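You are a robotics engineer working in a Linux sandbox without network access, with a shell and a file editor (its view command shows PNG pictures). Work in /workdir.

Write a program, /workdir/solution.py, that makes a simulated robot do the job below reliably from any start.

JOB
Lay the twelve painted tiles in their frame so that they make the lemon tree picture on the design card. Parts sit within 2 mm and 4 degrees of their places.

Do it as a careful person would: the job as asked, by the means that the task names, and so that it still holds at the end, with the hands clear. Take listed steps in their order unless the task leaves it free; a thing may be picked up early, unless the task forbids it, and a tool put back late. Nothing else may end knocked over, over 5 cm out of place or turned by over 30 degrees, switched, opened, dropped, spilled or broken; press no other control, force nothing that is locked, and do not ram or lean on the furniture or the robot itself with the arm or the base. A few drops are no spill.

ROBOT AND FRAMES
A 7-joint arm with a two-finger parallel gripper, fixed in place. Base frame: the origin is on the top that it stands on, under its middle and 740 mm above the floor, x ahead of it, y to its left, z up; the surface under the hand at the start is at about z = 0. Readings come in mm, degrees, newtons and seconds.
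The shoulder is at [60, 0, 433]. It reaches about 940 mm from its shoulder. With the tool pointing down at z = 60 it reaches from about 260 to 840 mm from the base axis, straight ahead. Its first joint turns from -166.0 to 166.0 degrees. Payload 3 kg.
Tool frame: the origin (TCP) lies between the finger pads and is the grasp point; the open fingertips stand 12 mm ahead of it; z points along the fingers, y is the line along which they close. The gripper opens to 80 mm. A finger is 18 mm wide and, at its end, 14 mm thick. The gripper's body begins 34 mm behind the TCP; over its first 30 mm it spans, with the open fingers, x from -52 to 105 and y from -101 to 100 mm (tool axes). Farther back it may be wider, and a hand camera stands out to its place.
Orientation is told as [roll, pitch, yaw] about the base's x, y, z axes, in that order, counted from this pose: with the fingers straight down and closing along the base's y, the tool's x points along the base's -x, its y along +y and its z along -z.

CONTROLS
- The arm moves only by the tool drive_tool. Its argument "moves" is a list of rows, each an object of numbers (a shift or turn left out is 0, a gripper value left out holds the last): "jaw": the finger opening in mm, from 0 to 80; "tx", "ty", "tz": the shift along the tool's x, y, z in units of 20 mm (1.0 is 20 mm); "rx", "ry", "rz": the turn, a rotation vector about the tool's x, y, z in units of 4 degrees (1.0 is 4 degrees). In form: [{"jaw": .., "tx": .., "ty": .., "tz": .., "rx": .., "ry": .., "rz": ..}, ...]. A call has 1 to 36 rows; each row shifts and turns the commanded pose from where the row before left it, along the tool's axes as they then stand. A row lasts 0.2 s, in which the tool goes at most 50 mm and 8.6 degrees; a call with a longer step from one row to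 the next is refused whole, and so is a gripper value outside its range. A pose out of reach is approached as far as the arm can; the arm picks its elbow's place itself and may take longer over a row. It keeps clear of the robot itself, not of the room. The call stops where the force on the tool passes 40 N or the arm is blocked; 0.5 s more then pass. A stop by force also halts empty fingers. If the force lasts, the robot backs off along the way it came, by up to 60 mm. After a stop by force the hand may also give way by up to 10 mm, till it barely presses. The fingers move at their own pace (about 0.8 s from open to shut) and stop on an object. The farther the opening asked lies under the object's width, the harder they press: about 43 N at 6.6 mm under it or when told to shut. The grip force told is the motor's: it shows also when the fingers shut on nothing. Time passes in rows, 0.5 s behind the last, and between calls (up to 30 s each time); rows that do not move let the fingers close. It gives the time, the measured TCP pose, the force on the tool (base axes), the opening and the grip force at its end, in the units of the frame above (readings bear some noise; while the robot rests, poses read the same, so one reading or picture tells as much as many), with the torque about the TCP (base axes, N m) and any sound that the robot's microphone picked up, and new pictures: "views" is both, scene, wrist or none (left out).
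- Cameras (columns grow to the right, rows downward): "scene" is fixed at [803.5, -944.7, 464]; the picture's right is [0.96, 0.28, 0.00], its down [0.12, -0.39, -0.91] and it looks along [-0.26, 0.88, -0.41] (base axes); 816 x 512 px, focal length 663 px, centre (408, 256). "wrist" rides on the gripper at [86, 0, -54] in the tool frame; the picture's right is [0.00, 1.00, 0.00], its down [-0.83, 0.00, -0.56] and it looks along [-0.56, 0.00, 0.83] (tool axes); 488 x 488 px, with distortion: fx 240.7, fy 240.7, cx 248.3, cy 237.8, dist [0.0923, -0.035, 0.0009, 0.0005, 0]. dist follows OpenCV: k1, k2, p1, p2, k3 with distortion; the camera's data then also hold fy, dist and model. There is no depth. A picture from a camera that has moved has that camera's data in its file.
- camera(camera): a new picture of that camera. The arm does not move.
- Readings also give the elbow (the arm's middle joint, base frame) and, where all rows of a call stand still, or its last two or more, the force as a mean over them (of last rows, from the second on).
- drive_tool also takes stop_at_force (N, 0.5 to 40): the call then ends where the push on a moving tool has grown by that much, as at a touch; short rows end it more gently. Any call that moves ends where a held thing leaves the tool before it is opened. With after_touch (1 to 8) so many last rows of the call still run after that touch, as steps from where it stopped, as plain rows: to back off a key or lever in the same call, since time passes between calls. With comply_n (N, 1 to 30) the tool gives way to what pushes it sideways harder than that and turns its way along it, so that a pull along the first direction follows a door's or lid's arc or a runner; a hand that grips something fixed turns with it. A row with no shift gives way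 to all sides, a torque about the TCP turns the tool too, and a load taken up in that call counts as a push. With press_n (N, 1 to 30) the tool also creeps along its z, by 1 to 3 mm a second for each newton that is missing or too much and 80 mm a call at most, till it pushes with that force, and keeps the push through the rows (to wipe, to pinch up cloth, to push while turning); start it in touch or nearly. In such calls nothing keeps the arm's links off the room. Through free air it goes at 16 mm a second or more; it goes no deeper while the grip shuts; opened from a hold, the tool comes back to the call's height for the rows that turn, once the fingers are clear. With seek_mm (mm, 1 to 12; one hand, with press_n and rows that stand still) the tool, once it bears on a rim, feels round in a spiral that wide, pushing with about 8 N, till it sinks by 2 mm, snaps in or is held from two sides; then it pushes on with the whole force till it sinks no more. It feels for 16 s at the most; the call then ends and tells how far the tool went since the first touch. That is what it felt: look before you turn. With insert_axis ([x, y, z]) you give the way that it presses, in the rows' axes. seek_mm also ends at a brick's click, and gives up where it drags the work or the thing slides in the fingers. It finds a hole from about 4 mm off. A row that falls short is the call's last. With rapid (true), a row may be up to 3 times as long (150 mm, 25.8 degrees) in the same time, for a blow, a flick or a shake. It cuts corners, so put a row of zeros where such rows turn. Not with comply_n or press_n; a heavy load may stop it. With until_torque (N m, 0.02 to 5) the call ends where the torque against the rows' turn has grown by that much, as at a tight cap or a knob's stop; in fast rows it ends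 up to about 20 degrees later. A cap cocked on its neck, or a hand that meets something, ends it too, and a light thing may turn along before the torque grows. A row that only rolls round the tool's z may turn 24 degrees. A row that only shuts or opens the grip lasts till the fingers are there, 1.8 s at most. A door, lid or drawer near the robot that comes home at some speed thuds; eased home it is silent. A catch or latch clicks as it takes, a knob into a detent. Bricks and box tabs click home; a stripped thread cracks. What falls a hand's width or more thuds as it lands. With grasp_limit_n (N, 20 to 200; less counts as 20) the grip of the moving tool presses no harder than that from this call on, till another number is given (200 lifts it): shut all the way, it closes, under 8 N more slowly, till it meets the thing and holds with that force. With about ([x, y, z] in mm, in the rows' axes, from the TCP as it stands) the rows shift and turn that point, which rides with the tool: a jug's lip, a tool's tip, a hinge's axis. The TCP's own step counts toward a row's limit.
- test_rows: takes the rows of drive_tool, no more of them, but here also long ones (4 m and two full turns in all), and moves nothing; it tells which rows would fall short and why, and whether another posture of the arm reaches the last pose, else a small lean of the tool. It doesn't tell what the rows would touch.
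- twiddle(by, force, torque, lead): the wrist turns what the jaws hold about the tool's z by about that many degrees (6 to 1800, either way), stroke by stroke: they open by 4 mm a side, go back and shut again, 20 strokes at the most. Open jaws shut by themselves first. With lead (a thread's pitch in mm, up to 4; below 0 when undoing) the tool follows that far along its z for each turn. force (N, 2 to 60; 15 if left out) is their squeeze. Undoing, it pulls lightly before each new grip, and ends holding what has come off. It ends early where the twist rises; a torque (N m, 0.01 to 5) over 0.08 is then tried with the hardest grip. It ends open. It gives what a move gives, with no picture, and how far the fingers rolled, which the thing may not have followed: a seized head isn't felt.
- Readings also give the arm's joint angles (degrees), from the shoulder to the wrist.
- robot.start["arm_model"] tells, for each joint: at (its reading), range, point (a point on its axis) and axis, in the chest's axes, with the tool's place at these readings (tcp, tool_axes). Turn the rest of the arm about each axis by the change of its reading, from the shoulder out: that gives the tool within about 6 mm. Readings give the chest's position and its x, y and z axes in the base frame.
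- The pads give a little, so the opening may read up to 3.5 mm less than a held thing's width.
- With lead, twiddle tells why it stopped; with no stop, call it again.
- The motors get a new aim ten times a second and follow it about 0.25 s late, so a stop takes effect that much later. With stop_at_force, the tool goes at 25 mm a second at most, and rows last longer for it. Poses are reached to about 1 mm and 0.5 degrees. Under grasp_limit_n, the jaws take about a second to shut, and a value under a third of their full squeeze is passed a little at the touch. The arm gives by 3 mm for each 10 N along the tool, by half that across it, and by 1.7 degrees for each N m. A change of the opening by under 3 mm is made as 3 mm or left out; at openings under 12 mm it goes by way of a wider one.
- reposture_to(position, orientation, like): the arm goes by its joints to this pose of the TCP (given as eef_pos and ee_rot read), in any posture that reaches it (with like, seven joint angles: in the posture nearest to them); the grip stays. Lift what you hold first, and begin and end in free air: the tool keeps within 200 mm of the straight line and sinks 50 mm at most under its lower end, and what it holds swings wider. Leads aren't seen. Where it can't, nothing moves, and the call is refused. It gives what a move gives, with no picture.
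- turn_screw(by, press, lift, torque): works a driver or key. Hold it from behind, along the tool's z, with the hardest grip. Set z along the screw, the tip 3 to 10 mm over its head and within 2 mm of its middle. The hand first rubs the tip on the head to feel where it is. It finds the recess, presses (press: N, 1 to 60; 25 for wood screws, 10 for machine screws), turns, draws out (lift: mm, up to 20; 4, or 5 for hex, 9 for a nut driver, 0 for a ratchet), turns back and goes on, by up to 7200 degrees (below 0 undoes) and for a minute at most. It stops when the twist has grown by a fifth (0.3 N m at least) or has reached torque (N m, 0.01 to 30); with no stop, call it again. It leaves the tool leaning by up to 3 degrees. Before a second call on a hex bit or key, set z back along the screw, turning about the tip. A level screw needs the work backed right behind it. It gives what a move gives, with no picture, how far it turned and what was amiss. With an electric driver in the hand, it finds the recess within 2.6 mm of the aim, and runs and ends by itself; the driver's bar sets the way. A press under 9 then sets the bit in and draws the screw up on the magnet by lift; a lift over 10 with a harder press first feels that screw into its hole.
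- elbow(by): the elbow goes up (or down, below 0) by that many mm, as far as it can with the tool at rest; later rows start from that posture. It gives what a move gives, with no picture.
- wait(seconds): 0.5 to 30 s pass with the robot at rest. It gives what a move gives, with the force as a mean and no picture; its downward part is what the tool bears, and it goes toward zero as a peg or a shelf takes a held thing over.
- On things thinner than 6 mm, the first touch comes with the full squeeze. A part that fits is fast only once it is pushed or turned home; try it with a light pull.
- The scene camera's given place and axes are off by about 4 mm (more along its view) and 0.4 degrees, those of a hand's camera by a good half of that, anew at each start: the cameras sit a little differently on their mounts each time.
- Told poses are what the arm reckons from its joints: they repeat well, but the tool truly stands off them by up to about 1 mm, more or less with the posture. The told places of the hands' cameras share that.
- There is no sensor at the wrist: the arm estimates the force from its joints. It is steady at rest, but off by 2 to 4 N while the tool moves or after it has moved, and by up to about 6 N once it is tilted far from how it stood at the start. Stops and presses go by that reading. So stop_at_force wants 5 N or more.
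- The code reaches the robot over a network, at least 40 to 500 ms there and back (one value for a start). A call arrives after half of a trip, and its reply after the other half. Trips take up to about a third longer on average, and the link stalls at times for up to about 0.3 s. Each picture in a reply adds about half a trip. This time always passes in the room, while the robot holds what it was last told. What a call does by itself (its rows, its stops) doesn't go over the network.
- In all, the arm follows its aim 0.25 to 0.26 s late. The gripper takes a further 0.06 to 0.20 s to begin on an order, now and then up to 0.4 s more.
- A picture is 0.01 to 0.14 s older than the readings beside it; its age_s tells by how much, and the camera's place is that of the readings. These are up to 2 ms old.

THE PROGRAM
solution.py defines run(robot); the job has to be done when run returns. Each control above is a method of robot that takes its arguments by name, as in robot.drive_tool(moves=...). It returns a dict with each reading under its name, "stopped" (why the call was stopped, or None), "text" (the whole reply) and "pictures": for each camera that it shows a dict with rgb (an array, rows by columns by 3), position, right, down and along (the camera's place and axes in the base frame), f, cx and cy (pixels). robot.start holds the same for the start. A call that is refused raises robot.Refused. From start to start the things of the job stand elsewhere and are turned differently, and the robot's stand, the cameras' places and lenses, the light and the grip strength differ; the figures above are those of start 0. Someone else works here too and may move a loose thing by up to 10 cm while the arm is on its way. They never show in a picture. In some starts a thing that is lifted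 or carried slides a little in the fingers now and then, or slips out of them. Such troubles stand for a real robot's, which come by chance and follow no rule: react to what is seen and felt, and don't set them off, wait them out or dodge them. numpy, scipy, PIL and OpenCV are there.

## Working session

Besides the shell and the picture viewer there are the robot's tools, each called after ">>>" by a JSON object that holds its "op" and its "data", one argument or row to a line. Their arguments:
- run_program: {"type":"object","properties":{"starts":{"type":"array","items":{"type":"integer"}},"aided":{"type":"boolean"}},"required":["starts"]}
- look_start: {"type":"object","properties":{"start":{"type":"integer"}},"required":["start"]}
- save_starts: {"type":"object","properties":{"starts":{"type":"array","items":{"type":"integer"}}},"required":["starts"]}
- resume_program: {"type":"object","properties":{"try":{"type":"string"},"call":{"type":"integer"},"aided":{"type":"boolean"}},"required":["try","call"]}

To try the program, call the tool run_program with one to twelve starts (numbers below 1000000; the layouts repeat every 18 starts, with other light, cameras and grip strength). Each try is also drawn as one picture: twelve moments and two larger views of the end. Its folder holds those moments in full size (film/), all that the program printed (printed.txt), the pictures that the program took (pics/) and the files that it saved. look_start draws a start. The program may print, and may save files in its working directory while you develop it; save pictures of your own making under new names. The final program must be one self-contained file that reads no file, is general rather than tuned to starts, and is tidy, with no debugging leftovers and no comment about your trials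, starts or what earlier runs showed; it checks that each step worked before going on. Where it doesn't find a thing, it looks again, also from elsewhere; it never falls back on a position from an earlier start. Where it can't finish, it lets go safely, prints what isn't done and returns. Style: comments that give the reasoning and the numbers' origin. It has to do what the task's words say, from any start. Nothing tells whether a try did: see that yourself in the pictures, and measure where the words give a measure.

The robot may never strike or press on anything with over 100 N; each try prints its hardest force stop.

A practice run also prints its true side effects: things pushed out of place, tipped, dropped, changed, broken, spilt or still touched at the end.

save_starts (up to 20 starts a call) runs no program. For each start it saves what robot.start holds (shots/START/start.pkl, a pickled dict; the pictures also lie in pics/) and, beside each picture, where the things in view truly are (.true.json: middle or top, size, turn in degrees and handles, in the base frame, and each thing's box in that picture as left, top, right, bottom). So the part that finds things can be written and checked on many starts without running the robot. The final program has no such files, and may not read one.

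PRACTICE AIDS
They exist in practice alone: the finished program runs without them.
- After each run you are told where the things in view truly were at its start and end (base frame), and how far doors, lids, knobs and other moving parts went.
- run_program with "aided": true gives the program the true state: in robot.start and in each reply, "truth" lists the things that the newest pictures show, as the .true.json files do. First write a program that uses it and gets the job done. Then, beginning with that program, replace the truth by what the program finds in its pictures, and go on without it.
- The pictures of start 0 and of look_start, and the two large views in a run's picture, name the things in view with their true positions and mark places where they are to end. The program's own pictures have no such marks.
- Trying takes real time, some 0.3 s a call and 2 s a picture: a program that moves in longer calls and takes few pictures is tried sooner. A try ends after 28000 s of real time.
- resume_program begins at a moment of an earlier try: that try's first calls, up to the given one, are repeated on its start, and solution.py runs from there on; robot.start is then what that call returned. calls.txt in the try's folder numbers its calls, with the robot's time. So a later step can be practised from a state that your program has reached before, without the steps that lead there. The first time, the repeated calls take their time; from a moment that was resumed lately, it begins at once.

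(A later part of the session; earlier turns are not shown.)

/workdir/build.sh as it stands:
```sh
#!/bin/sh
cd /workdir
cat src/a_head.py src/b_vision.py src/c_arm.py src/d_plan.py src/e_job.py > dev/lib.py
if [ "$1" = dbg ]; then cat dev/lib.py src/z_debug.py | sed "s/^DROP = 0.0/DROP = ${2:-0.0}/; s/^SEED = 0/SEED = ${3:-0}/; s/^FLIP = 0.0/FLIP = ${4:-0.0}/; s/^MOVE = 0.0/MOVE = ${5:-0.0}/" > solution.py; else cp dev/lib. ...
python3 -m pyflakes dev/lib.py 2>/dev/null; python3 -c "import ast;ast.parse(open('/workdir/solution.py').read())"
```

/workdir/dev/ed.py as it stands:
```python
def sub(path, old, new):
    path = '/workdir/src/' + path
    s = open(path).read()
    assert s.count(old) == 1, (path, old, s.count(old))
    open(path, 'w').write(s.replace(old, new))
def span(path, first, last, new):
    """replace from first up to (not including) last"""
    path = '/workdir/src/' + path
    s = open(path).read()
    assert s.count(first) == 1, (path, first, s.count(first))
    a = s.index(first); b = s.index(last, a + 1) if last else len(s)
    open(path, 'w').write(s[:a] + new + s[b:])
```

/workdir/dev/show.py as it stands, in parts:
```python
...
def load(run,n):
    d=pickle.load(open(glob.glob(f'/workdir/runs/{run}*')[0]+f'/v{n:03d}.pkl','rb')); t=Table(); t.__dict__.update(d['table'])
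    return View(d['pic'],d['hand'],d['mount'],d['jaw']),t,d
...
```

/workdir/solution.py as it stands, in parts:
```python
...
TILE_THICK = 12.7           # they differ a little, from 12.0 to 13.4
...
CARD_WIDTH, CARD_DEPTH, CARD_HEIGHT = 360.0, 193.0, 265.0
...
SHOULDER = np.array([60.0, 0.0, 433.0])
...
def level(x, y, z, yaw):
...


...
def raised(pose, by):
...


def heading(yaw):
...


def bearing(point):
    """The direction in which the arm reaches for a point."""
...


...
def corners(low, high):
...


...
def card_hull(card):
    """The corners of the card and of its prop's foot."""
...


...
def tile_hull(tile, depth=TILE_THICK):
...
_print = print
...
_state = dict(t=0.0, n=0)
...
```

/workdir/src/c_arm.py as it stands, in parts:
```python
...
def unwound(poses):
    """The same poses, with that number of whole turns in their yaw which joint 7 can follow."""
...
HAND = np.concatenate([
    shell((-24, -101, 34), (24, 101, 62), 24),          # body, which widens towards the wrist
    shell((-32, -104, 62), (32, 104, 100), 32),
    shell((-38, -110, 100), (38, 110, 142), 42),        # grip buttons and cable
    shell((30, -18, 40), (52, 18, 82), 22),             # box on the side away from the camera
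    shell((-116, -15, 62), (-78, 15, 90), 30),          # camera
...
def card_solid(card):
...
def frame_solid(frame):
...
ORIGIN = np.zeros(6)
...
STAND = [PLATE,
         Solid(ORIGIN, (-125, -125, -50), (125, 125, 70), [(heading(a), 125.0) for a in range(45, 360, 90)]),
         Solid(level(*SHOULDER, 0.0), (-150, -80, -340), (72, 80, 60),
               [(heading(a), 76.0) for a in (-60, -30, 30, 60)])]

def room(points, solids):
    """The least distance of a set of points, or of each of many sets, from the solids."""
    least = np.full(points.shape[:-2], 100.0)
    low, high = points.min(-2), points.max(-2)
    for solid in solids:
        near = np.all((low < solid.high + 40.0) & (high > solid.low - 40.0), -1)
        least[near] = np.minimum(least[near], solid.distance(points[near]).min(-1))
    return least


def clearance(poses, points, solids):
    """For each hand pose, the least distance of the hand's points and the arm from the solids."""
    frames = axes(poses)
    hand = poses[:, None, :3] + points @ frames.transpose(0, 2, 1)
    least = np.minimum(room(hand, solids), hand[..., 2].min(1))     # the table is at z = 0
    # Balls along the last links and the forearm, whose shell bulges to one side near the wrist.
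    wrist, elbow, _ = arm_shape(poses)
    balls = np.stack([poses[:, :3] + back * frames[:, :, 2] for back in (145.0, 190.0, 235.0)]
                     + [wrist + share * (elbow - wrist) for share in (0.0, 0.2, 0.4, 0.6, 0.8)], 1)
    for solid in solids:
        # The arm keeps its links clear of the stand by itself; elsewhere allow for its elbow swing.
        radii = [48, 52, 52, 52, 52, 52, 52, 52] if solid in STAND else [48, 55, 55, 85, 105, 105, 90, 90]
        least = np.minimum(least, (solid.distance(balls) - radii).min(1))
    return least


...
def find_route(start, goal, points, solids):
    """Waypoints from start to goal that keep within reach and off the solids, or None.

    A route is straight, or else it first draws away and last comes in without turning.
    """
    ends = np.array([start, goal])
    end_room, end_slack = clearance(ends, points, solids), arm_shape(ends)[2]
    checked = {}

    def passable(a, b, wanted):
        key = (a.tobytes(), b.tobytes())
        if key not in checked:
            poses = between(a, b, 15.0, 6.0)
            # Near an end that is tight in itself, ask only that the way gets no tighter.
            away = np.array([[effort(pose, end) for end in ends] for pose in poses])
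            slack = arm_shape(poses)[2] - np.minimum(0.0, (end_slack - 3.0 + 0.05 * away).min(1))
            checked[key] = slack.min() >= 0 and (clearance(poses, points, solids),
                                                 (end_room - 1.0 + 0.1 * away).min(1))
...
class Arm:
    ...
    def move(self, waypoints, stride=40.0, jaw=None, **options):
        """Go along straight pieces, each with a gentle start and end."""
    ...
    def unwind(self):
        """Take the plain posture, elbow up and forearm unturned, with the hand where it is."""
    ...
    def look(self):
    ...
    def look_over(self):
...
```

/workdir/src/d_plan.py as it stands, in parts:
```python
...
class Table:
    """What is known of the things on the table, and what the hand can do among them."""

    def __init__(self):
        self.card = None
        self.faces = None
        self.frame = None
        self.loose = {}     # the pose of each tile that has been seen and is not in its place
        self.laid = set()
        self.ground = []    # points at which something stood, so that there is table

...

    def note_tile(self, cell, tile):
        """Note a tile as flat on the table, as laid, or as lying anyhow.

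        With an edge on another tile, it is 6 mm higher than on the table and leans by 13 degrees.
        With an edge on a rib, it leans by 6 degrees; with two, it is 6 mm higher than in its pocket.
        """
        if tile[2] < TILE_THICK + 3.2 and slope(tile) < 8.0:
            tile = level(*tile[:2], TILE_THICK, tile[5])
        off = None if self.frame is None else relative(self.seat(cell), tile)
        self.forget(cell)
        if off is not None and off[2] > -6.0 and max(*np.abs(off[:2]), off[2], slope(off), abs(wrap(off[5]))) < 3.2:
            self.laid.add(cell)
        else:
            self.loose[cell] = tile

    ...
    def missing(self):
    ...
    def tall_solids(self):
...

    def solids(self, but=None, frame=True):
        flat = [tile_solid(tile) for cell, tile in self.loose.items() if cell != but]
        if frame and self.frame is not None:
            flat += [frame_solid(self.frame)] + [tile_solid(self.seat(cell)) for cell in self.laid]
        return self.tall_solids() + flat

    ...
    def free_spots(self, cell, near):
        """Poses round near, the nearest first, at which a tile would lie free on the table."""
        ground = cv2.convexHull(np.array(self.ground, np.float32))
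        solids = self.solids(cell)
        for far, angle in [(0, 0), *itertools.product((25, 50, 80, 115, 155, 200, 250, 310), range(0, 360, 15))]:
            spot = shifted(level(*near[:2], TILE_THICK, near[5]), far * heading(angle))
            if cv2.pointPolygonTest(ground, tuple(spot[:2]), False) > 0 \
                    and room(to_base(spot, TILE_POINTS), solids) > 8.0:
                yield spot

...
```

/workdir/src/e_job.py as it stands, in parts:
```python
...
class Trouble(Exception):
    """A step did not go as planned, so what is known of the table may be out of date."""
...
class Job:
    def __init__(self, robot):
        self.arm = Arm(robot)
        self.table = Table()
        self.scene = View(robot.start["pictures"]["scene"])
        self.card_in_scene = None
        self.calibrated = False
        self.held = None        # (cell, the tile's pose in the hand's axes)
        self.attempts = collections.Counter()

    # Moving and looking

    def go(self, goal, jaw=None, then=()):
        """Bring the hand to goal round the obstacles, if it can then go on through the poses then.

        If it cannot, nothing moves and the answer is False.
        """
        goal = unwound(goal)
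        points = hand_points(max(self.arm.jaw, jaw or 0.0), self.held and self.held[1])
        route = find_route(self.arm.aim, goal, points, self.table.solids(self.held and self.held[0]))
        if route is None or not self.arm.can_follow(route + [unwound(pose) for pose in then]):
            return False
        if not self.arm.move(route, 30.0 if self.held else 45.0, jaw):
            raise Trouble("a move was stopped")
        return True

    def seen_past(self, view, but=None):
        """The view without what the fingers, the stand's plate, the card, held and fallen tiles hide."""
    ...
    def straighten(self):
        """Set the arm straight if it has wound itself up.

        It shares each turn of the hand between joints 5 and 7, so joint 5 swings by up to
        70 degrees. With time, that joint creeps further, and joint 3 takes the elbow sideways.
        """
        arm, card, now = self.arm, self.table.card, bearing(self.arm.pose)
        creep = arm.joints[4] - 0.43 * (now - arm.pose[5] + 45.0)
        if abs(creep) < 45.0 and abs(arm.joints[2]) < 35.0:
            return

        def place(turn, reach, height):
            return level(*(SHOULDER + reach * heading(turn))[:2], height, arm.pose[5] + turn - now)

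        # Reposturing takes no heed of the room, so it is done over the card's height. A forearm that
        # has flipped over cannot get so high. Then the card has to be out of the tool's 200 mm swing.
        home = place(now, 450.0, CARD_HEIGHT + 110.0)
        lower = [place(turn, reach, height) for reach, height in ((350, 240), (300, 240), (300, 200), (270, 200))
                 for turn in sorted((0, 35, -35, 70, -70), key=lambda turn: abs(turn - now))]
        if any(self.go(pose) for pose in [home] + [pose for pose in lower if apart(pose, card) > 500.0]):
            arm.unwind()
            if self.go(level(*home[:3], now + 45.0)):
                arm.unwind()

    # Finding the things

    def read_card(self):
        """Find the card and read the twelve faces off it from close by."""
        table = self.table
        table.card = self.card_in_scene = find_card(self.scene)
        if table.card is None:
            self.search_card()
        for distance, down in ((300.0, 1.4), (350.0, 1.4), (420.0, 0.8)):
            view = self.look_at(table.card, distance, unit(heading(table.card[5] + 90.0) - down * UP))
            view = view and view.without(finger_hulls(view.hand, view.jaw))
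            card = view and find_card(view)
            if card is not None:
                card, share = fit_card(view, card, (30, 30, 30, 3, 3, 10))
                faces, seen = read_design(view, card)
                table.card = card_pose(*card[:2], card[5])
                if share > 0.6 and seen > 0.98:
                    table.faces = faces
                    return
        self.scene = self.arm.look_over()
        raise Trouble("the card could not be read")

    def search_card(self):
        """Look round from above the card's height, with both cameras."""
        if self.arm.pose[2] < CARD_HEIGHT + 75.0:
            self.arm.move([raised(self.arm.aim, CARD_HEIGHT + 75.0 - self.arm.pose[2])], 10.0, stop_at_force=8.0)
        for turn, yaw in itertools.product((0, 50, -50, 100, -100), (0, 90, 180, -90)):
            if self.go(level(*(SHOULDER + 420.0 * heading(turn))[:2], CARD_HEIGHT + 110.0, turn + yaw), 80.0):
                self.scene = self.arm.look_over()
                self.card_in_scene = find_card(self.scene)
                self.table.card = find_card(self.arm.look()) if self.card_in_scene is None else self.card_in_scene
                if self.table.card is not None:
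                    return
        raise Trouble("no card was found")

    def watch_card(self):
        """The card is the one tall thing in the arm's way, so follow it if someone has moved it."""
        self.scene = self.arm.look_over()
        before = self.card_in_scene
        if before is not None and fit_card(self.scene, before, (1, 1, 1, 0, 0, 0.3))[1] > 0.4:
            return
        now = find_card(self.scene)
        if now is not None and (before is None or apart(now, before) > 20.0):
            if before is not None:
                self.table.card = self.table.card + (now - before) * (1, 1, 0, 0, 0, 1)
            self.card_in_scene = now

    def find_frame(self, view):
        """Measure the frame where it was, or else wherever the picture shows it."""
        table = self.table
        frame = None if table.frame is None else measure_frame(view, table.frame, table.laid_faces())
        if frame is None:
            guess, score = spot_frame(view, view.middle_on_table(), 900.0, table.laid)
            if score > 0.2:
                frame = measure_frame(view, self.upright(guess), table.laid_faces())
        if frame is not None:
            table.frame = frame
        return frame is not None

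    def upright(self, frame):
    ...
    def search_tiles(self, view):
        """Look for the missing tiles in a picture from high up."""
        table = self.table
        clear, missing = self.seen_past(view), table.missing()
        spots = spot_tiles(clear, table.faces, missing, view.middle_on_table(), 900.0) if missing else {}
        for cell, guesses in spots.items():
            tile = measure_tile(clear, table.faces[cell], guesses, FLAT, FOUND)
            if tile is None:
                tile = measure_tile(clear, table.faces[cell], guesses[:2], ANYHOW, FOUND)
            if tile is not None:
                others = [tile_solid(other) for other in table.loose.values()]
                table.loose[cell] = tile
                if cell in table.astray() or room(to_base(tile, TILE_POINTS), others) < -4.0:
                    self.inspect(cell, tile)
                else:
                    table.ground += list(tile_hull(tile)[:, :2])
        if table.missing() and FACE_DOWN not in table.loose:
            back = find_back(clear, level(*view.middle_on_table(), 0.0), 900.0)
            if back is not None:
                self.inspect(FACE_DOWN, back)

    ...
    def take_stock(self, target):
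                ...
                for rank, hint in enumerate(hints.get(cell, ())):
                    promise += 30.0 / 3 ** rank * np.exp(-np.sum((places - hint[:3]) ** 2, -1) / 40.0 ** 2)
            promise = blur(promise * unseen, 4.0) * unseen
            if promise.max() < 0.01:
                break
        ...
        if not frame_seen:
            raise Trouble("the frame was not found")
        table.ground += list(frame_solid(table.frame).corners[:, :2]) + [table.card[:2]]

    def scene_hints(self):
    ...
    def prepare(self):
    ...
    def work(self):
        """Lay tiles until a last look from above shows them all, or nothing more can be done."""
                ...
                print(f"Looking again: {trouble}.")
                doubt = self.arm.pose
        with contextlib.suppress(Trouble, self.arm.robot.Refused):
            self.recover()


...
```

```bash
cd /workdir/dev; grep -c SHORT ../runs/02*/log.txt | grep -v ":0"; cat > e1.py <<'EOF'
from ed import *
sub('c_arm.py', '''def room(points, solids):''', '''class Walls(Solid):
    """Stands for the room's walls: all that is over 170 mm outside the hull of some points.

    The pictures show a wall 75 mm behind the table's end, and no thing within 140 mm of that end.
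    """

    def __init__(self, points):
        normals = heading(np.arange(0.0, 360.0, 15.0))
        limits = (np.array(points) @ normals[:, :2].T).max(0) + 170.0
        super().__init__(ORIGIN, (-3000,) * 3, (3000,) * 3, list(zip(normals, limits)))

    def distance(self, points):
        return -super().distance(points)


def room(points, solids):''')
sub('c_arm.py', '''for share in (0.0, 0.2, 0.4, 0.6, 0.8)], 1)''', '''for share in np.linspace(0.0, 1.0, 6)], 1)''')
sub('c_arm.py', '''        radii = [48, 52, 52, 52, 52, 52, 52, 52] if solid in STAND else [48, 55, 55, 85, 105, 105, 90, 90]''',
'''        radii = [48] + [52] * 8 if solid in STAND else [48, 55, 55, 85, 105, 105, 90, 90, 65]''')
sub('c_arm.py', '''    checked = {}

''', '''    if end_room[1] < -3.0:
        return None
    checked = {}

''')
sub('d_plan.py', '''    def __init__(self):
        self.card = None''', '''    def __init__(self, start):
        self.start = start  # the hand's first pose
        self.card = None''')
sub('d_plan.py', '''            tile = level(*tile[:2], TILE_THICK, tile[5])
        off =''', '''            tile = level(*tile[:2], TILE_THICK, tile[5])
            self.note_ground(tile_hull(tile))
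        off =''')
sub('d_plan.py', '''    def note_tile(self, cell, tile):''', '''    def note_ground(self, points):
        self.ground = list(cv2.convexHull(np.array(self.ground + list(points[:, :2]), np.float32))[:, 0])

    def note_tile(self, cell, tile):''')
sub('d_plan.py', '''        self.ground = []    # points at which something stood, so that there is table''',
 '''        self.ground = []    # the hull of the places at which something stood, so that there is table''')
sub('d_plan.py', '''        ground = cv2.convexHull(np.array(self.ground, np.float32))
        solids = self.solids(cell)''', '''        ground, solids = np.array(self.ground), self.solids(cell)''')
sub('d_plan.py', '''    def solids(self, but=None, frame=True):''', '''    def walls(self):
        foot = SHOULDER + 30.0 * heading(np.arange(0.0, 360.0, 45.0))   # leaves the elbow room to lean back
        card = [] if self.card is None else card_hull(self.card)[:, :2]
        return Walls([self.start[:2], *foot[:, :2], *card, *self.ground])

    def solids(self, but=None, frame=True):''')
sub('d_plan.py', '''        return self.tall_solids() + flat''', '''        return self.tall_solids() + [self.walls()] + flat''')
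sub('e_job.py', 'self.table = Table()', 'self.table = Table(self.arm.pose)')
sub('e_job.py', '''        self.attempts = collections.Counter()
''', '''        self.attempts = collections.Counter()
        self.knocks = 0         # how often the empty hand was stopped on its way
''')
sub('e_job.py', '''            raise Trouble("a move was stopped")
        return True

    def seen_past''', '''            self.knocks += not self.held
            raise Trouble("a move was stopped")
        return True

    def seen_past''')
span('e_job.py', '        arm, card, now = self.arm', '    # Finding the things', '''        arm, table, now = self.arm, self.table, bearing(self.arm.pose)
        creep = arm.joints[4] - 0.43 * (now - arm.pose[5] + 45.0)
        if abs(creep) < 45.0 and abs(arm.joints[2]) < 35.0:
            return
        # Reposturing takes no heed of the room, so it is done away from the walls and over the card's
        # height. A forearm that has flipped over cannot get so high, and keeps far from the card instead.
        places = unwound([level(*(SHOULDER + reach * heading(now + turn))[:2], height, arm.pose[5] + turn)
                          for reach, height in ((450, CARD_HEIGHT + 110), (350, 240), (300, 240), (280, 200))
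                          for turn in sorted(range(-90, 91, 15), key=abs)])
        places = places[(clearance(places, HAND, [table.walls()]) > 60.0)
                        & ((places[:, 2] > CARD_HEIGHT) | (card_solid(table.card).distance(places[:, :3]) > 250.0))]
        if any(map(self.go, places)):
            arm.unwind()
            if self.go(level(*places[0, :3], bearing(places[0]) + 45.0)):
                arm.unwind()

''')
span('e_job.py', '    def search_card(self):', '    def watch_card(', '''    def search_card(self):
        """Look round from above the card's height, with both cameras. The hand starts over the work."""
        arm, table = self.arm, self.table
        if arm.pose[2] < CARD_HEIGHT + 75.0:
            arm.move([raised(arm.aim, CARD_HEIGHT + 75.0 - arm.pose[2])], 10.0, stop_at_force=8.0)
        out = bearing(table.start)
        for nearer, turn in itertools.product((0.0, 100.0), range(-90, 180, 60)):
            if self.go(level(*(table.start[:3] - nearer * heading(out))[:2], CARD_HEIGHT + 110.0, out + turn), 80.0):
                self.scene = arm.look_over()
                self.card_in_scene = find_card(self.scene)
                table.card = find_card(arm.look()) if self.card_in_scene is None else self.card_in_scene
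                if table.card is not None:
                    return
        raise Trouble("no card was found")

''')
sub('e_job.py', "range(-90, 180, 60)", "range(-120, 181, 60)")
sub('e_job.py', '''        if frame is not None:
            table.frame = frame
''', '''        if frame is not None:
            table.frame = frame
            table.note_ground(frame_solid(frame).corners)
''')
sub('e_job.py', "table.ground += list(tile_hull(tile)[:, :2])", "table.note_ground(tile_hull(tile))")
sub('e_job.py', '''        table.ground += list(frame_solid(table.frame).corners[:, :2]) + [table.card[:2]]
''', '')
sub('e_job.py', '''                    table.faces = faces
''', '''                    table.faces = faces
                    table.note_ground(card[None])
''')
sub('e_job.py', '''                doubt = self.arm.pose
''', '''                doubt = self.arm.pose
                if self.knocks >= 3:    # something unseen is in the way
                    break
''')
EOF
python3 e1.py; sed -i 's/t=Table();/t=Table(np.zeros(6));/' show.py; cd ..; ./build.sh dbg; cat >> solution.py <<'EOF'

_fc = find_card
def find_card(view):
    if view.hand is None and _state["job"].table.faces is None: return None
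    return _fc(view)
def run(robot):
    job = Job(robot)
    job.prepare()
    _print(job.table.missing(), _state)if 0 else _print("missing", job.table.missing(), "looks", _state["n"], "t", _state["t"], job.table.card)
EOF
```

```text
../runs/020_start18/log.txt:1
../runs/021_start18/log.txt:4
../runs/021_start21/log.txt:1
../runs/027_start20/log.txt:3
../runs/027_start23/log.txt:2
../runs/028_start22/log.txt:3
../runs/028_start23/log.txt:2
../runs/028_start27/log.txt:2
../runs/029_start28/log.txt:3
../runs/029_start30/log.txt:1
../runs/029_start31/log.txt:2
```

>>> {"op": "run_program", "data": {
  "starts": [29,19,26,30]
}}

```text
start 29: the program ran to its end; ended at 65 s after 27 calls; force stops 0; side effects: none; picture: runs/030_start29/film.png
truly, at the start (base frame, mm): tile frame middle [220.0, -440.0, 10.0], turned -90.0 degrees; painted tile middle [284.0, -639.0, 6.0], turned -12.0 degrees; painted tile middle [102.0, -243.0, 6.0], turned -73.0 degrees; painted tile middle [338.0, -737.0, 6.0], turned -19.0 degrees; painted tile middle [195.0, -225.0, 6.0], turned 19.0 degrees; painted tile middle [63.0, -619.0, 6.0], turned 67.0 degrees; painted tile middle [253.0, -783.0, 6.0], turned -170.0 degrees; painted tile middle [15.0, -340.0, 6.0], turned -61.0 degrees; painted tile middle [424.0, -162.0, 6.0], turned -120.0 degrees; painted tile middle [170.0, -667.0, 7.0], turned 164.0 degrees; painted tile middle [250.0, -2.0, 7.0], turned 86.0 degrees; painted tile middle [88.0, -760.0, 7.0], turned -138.0 degrees; painted tile middle [369.0, -336.0, 7.0], turned 6.0 degrees; design card middle [511.0, -458.0, 133.0], turned -90.0 degrees
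truly, at the end (base frame, mm): tile frame middle [220.0, -440.0, 10.0], turned -90.0 degrees; painted tile middle [284.0, -639.0, 6.0], turned -12.0 degrees; painted tile middle [102.0, -243.0, 6.0], turned -73.0 degrees; painted tile middle [338.0, -737.0, 6.0], turned -19.0 degrees; painted tile middle [195.0, -225.0, 6.0], turned 19.0 degrees; painted tile middle [63.0, -619.0, 6.0], turned 67.0 degrees; painted tile middle [253.0, -783.0, 6.0], turned -170.0 degrees; painted tile middle [15.0, -340.0, 6.0], turned -61.0 degrees; painted tile middle [424.0, -162.0, 6.0], turned -120.0 degrees; painted tile middle [170.0, -667.0, 7.0], turned 164.0 degrees; painted tile middle [250.0, -2.0, 7.0], turned 86.0 degrees; painted tile middle [88.0, -760.0, 7.0], turned -138.0 degrees; painted tile middle [369.0, -336.0, 7.0], turned 6.0 degrees; design card middle [511.0, -458.0, 133.0], turned -90.0 degrees
missing [] looks 8 t 64.8 [ 483.4 -459.8  126.5   60.     0.   -89.8]

start 19: the program ran to its end; ended at 144 s after 60 calls; force stops 0; side effects: none; picture: runs/030_start19/film.png
truly, at the start (base frame, mm): tile frame middle [348.0, -305.0, 10.0], turned 4.0 degrees; painted tile middle [546.0, -278.0, 6.0], turned -12.0 degrees; painted tile middle [325.0, -605.0, 6.0], turned -112.0 degrees; painted tile middle [722.0, -369.0, 6.0], turned -177.0 degrees; painted tile middle [6.0, -312.0, 6.0], turned 162.0 degrees; painted tile middle [643.0, -475.0, 6.0], turned -19.0 degrees; painted tile middle [594.0, -159.0, 6.0], turned 99.0 degrees; painted tile middle [375.0, -522.0, 6.0], turned -82.0 degrees; painted tile middle [84.0, -176.0, 6.0], turned 29.0 degrees; painted tile middle [706.0, -144.0, 7.0], turned 48.0 degrees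; painted tile middle [141.0, -298.0, 7.0], turned 32.0 degrees; painted tile middle [513.0, -518.0, 7.0], turned -86.0 degrees; painted tile middle [-2.0, -401.0, 7.0], turned -77.0 degrees; design card middle [342.0, -48.0, 133.0], turned 4.0 degrees
truly, at the end (base frame, mm): tile frame middle [348.0, -305.0, 10.0], turned 4.0 degrees; painted tile middle [546.0, -278.0, 6.0], turned -12.0 degrees; painted tile middle [325.0, -605.0, 6.0], turned -112.0 degrees; painted tile middle [722.0, -369.0, 6.0], turned -177.0 degrees; painted tile middle [6.0, -312.0, 6.0], turned 162.0 degrees; painted tile middle [643.0, -475.0, 6.0], turned -19.0 degrees; painted tile middle [594.0, -159.0, 6.0], turned 99.0 degrees; painted tile middle [375.0, -522.0, 6.0], turned -82.0 degrees; painted tile middle [84.0, -176.0, 6.0], turned 29.0 degrees; painted tile middle [706.0, -144.0, 7.0], turned 48.0 degrees; painted tile middle [141.0, -298.0, 7.0], turned 32.0 degrees; painted tile middle [513.0, -518.0, 7.0], turned -86.0 degrees; painted tile middle [-2.0, -401.0, 7.0], turned -77.0 degrees; design card middle [342.0, -48.0, 133.0], turned 4.0 degrees
missing [] looks 15 t 143.6 [343.4 -76.8 126.5  60.    0.    3.7]

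start 26: the program ran to its end; ended at 88 s after 55 calls; force stops 0; side effects: none; picture: runs/030_start26/film.png
truly, at the start (base frame, mm): tile frame middle [360.0, 297.0, 10.0], turned -12.0 degrees; painted tile middle [420.0, 70.0, 6.0], turned -98.0 degrees; painted tile middle [188.0, 106.0, 6.0], turned 87.0 degrees; painted tile middle [561.0, 136.0, 6.0], turned 93.0 degrees; painted tile middle [147.0, 262.0, 6.0], turned -175.0 degrees; painted tile middle [704.0, 393.0, 6.0], turned -134.0 degrees; painted tile middle [682.0, 291.0, 6.0], turned 107.0 degrees; painted tile middle [-28.0, 380.0, 6.0], turned -27.0 degrees; painted tile middle [674.0, 204.0, 7.0], turned -115.0 degrees; painted tile middle [147.0, 377.0, 7.0], turned -68.0 degrees; painted tile middle [586.0, 368.0, 7.0], turned -86.0 degrees; painted tile middle [51.0, 264.0, 7.0], turned 19.0 degrees
truly, at the end (base frame, mm): tile frame middle [360.0, 297.0, 10.0], turned -12.0 degrees; painted tile middle [420.0, 70.0, 6.0], turned -98.0 degrees; painted tile middle [188.0, 106.0, 6.0], turned 87.0 degrees; painted tile middle [561.0, 136.0, 6.0], turned 93.0 degrees; painted tile middle [147.0, 262.0, 6.0], turned -175.0 degrees; painted tile middle [704.0, 393.0, 6.0], turned -134.0 degrees; painted tile middle [682.0, 291.0, 6.0], turned 107.0 degrees; painted tile middle [-28.0, 380.0, 6.0], turned -27.0 degrees; painted tile middle [674.0, 204.0, 7.0], turned -115.0 degrees; painted tile middle [147.0, 377.0, 7.0], turned -68.0 degrees; painted tile middle [586.0, 368.0, 7.0], turned -86.0 degrees; painted tile middle [51.0, 264.0, 7.0], turned 19.0 degrees; design card middle [331.0, 557.0, 133.0], turned 3.0 degrees
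missing [] looks 16 t 88.0 [333.3 530.6 126.5  60.    0.    2.7]

start 30: the program ran to its end; ended at 90 s after 51 calls; force stops 0; side effects: none; picture: runs/030_start30/film.png
truly, at the start (base frame, mm): tile frame middle [473.0, -1.0, 10.0], turned 45.0 degrees; painted tile middle [470.0, 225.0, 6.0], turned -42.0 degrees; painted tile middle [280.0, -255.0, 6.0], turned 55.0 degrees; painted tile middle [583.0, 364.0, 6.0], turned 174.0 degrees; painted tile middle [576.0, -218.0, 6.0], turned -21.0 degrees; painted tile middle [681.0, 73.0, 6.0], turned -134.0 degrees; painted tile middle [724.0, 171.0, 6.0], turned -57.0 degrees; painted tile middle [271.0, -100.0, 6.0], turned -152.0 degrees; painted tile middle [209.0, -197.0, 6.0], turned -174.0 degrees; painted tile middle [766.0, 326.0, 7.0], turned 51.0 degrees; painted tile middle [261.0, 28.0, 7.0], turned -29.0 degrees; painted tile middle [605.0, 167.0, 7.0], turned -41.0 degrees; painted tile middle [368.0, -226.0, 7.0], turned 62.0 degrees
truly, at the end (base frame, mm): tile frame middle [473.0, -1.0, 10.0], turned 45.0 degrees; painted tile middle [470.0, 225.0, 6.0], turned -42.0 degrees; painted tile middle [280.0, -255.0, 6.0], turned 55.0 degrees; painted tile middle [583.0, 364.0, 6.0], turned 174.0 degrees; painted tile middle [576.0, -218.0, 6.0], turned -21.0 degrees; painted tile middle [681.0, 73.0, 6.0], turned -134.0 degrees; painted tile middle [724.0, 171.0, 6.0], turned -57.0 degrees; painted tile middle [271.0, -100.0, 6.0], turned -152.0 degrees; painted tile middle [209.0, -197.0, 6.0], turned -174.0 degrees; painted tile middle [766.0, 326.0, 7.0], turned 51.0 degrees; painted tile middle [261.0, 28.0, 7.0], turned -29.0 degrees; painted tile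 middle [605.0, 167.0, 7.0], turned -41.0 degrees; painted tile middle [368.0, -226.0, 7.0], turned 62.0 degrees; design card middle [269.0, 276.0, 133.0], turned 45.0 degrees
missing [] looks 13 t 90.2 [292.7 257.4 126.5  60.    0.   45.1]
```

```bash
cd /workdir && cat build.sh && wc -l src/*.py && grep SHORT runs/02*/log.txt | head -40
```

```text
#!/bin/sh
cd /workdir
cat src/a_head.py src/b_vision.py src/c_arm.py src/d_plan.py src/e_job.py > dev/lib.py
if [ "$1" = dbg ]; then cat dev/lib.py src/z_debug.py | sed "s/^DROP = 0.0/DROP = ${2:-0.0}/; s/^SEED = 0/SEED = ${3:-0}/; s/^FLIP = 0.0/FLIP = ${4:-0.0}/; s/^MOVE = 0.0/MOVE = ${5:-0.0}/" > solution.py; else cp dev/lib.py solution.py; fi
python3 -m pyflakes dev/lib.py 2>/dev/null; python3 -c "import ast;ast.parse(open('/workdir/solution.py').read())"
  172 src/a_head.py
  514 src/b_vision.py
  334 src/c_arm.py
  246 src/d_plan.py
  543 src/e_job.py
  112 src/z_debug.py
 1921 total
runs/020_start18/log.txt:    SHORT [ 785.4 -186.4   78.5  -25.6   -0.7   72.2] [ 783.4 -184.7   72.3  -25.    -0.9   72.2] [-23.  62.   7.  87. -32.   7. -62.] time: 1259.3
runs/021_start18/log.txt:    SHORT [ 485.8 -364.3   75.1   -0.2    0.2  -42.3] [ 485.5 -363.7   70.3   -0.1    0.   -42.4] [-30.  42.  -9. 119.  18.  20. -10.] time: 640.3
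runs/021_start18/log.txt:    SHORT [ 505.5 -345.7   75.1   -0.2    0.1  -40.5] [ 505.4 -345.1   70.6   -0.3    0.1  -40.4] [-27.  42.  -9. 119.  17.  20.  -9.] time: 657.8
runs/021_start18/log.txt:    SHORT [ 787.6 -189.4   78.4  -25.2   -0.5   72.3] [ 786.3 -186.9   72.7  -24.8   -0.7   72.3] [-19.  62.   4.  87. -20.   7. -71.] time: 739.8
runs/021_start18/log.txt:    SHORT [ 756.  -283.4   76.3    0.4  -25.5  -25.2] [ 754.4 -282.4   70.9    0.4  -25.   -25.2] [-19.  62.  -3.  88.   7.   5.  -1.] time: 858.2
runs/021_start21/log.txt:    SHORT [ 786.7 -171.3   79.3  -25.4   -0.4   74.2] [ 785.2 -170.3   72.3  -25.    -0.3   74.2] [-21.  61.   6.  88. -30.   7. -64.] time: 560.5
runs/027_start20/log.txt:    SHORT [605.3 131.5  75.7   0.   -0.1  12.4] [604.1 131.8  71.6   0.    0.   12.4] [ 29.  43. -12. 119.  24.  21. -16.] time: 505.8
runs/027_start20/log.txt:    SHORT [695.5 403.   76.5   0.3 -15.3  32.1] [694.2 402.8  71.1   0.1 -15.4  32.2] [38. 62. -6. 81. 12. 21. -7.] time: 622.5
runs/027_start20/log.txt:    SHORT [683.1 419.6  79.7 -25.6   0.6 128.1] [683.1 418.2  74.  -25.2   0.6 128.1] [ 24.  62.   9.  87. -28.   7. -75.] time: 705.8
runs/027_start23/log.txt:    SHORT [ 784.6 -182.4   73.9   -0.1    0.1   74.2] [ 782.6 -181.5   67.9   -0.4    0.1   74.1] [-19.  67.   7.  67.  -9.  46. -84.] time: 638.2
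runs/027_start23/log.txt:    SHORT [ 745.3 -292.3   75.7    0.3  -15.3  -27.5] [ 743.4 -290.    69.6    0.5  -15.2  -27.6] [-15.  62.  -9.  84.  16.  20.  -5.] time: 683.9
runs/028_start22/log.txt:    SHORT [765.5 255.7  76.7   0.2 -15.2  19.5] [764.2 255.5  70.4   0.4 -15.   19.8] [ 29.  63. -10.  81.  21.  23. -13.] time: 525.7
runs/028_start22/log.txt:    SHORT [754.1 280.9  74.9   0.1  -0.   20.2] [753.2 280.1  69.6   0.    0.   20.3] [ 30.  68. -12.  66.  15.  48.  -5.] time: 542.1
runs/028_start22/log.txt:    SHORT [627.6 497.6  77.1   0.3 -15.3  37.5] [626.2 496.9  71.8   0.5 -15.2  37.4] [45. 62. -4. 81.  6. 22.  1.] time: 624.4
runs/028_start23/log.txt:    SHORT [ 784.9 -182.4   73.8   -0.2    0.1   74.7] [ 783.5 -182.4   67.2   -0.4    0.1   74.3] [-30.  70.  24.  66. -30.  49. -75.] time: 512.9
runs/028_start23/log.txt:    SHORT [ 744.1 -290.8   75.6    0.4  -15.3  -27.2] [ 742.6 -289.6   70.1    0.4  -15.4  -27.2] [-19.  61.  -4.  85.   7.  19.   1.] time: 764.5
runs/028_start27/log.txt:    SHORT [ 192.6 -533.9   74.6   -0.    -0.1  -75.2] [ 192.6 -532.7   70.2   -0.1   -0.1  -75.2] [-61.  42. -12. 121.  25.  19. -18.] time: 515.9
runs/028_start27/log.txt:    SHORT [ 383.5 -669.9   78.3  -15.4    0.2   29.5] [ 381.6 -667.4   70.   -15.2    0.4   29.4] [-75.  62.  11.  84. -22.  21. -81.] time: 775.0
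runs/029_start28/log.txt:    SHORT [ 740.6 -320.3   77.8    0.1  -15.2  -25.7] [ 739.7 -318.6   73.5   -0.2  -15.1  -25.7] [-21.  62.  -4.  82.   7.  22.  -4.] time: 389.1
runs/029_start28/log.txt:    SHORT [ 791.5 -183.2   76.9    0.3  -15.2  -16. ] [ 790.8 -182.    70.8    0.2  -14.9  -15.7] [-11.  63.  -3.  80.   6.  22.  -2.] time: 441.8
runs/029_start28/log.txt:    SHORT [ 698.4 -381.4   77.8    0.2  -25.5  -34.6] [ 697.4 -380.2   72.8    0.4  -25.1  -34.7] [-26.  60.  -4.  90.  11.   4.  -3.] time: 534.4
runs/029_start30/log.txt:    SHORT [737.7 324.8  76.9   0.2 -14.9  24.8] [736.2 324.9  71.8   0.1 -15.3  24.8] [31. 62. -6. 82. 11. 21. -6.] time: 467.6
runs/029_start31/log.txt:    SHORT [717.6 356.9  76.6   0.  -15.2  27. ] [717.2 356.9  70.2   0.2 -14.9  26.9] [33. 62. -5. 82.  9. 21. -4.] time: 452.4
runs/029_start31/log.txt:    SHORT [770.4 259.3  76.3   0.5 -14.9  16.1] [768.1 260.1  70.3   0.6 -14.9  16.2] [ 39.  66. -22.  78.  39.  27. -18.] time: 566.9
```

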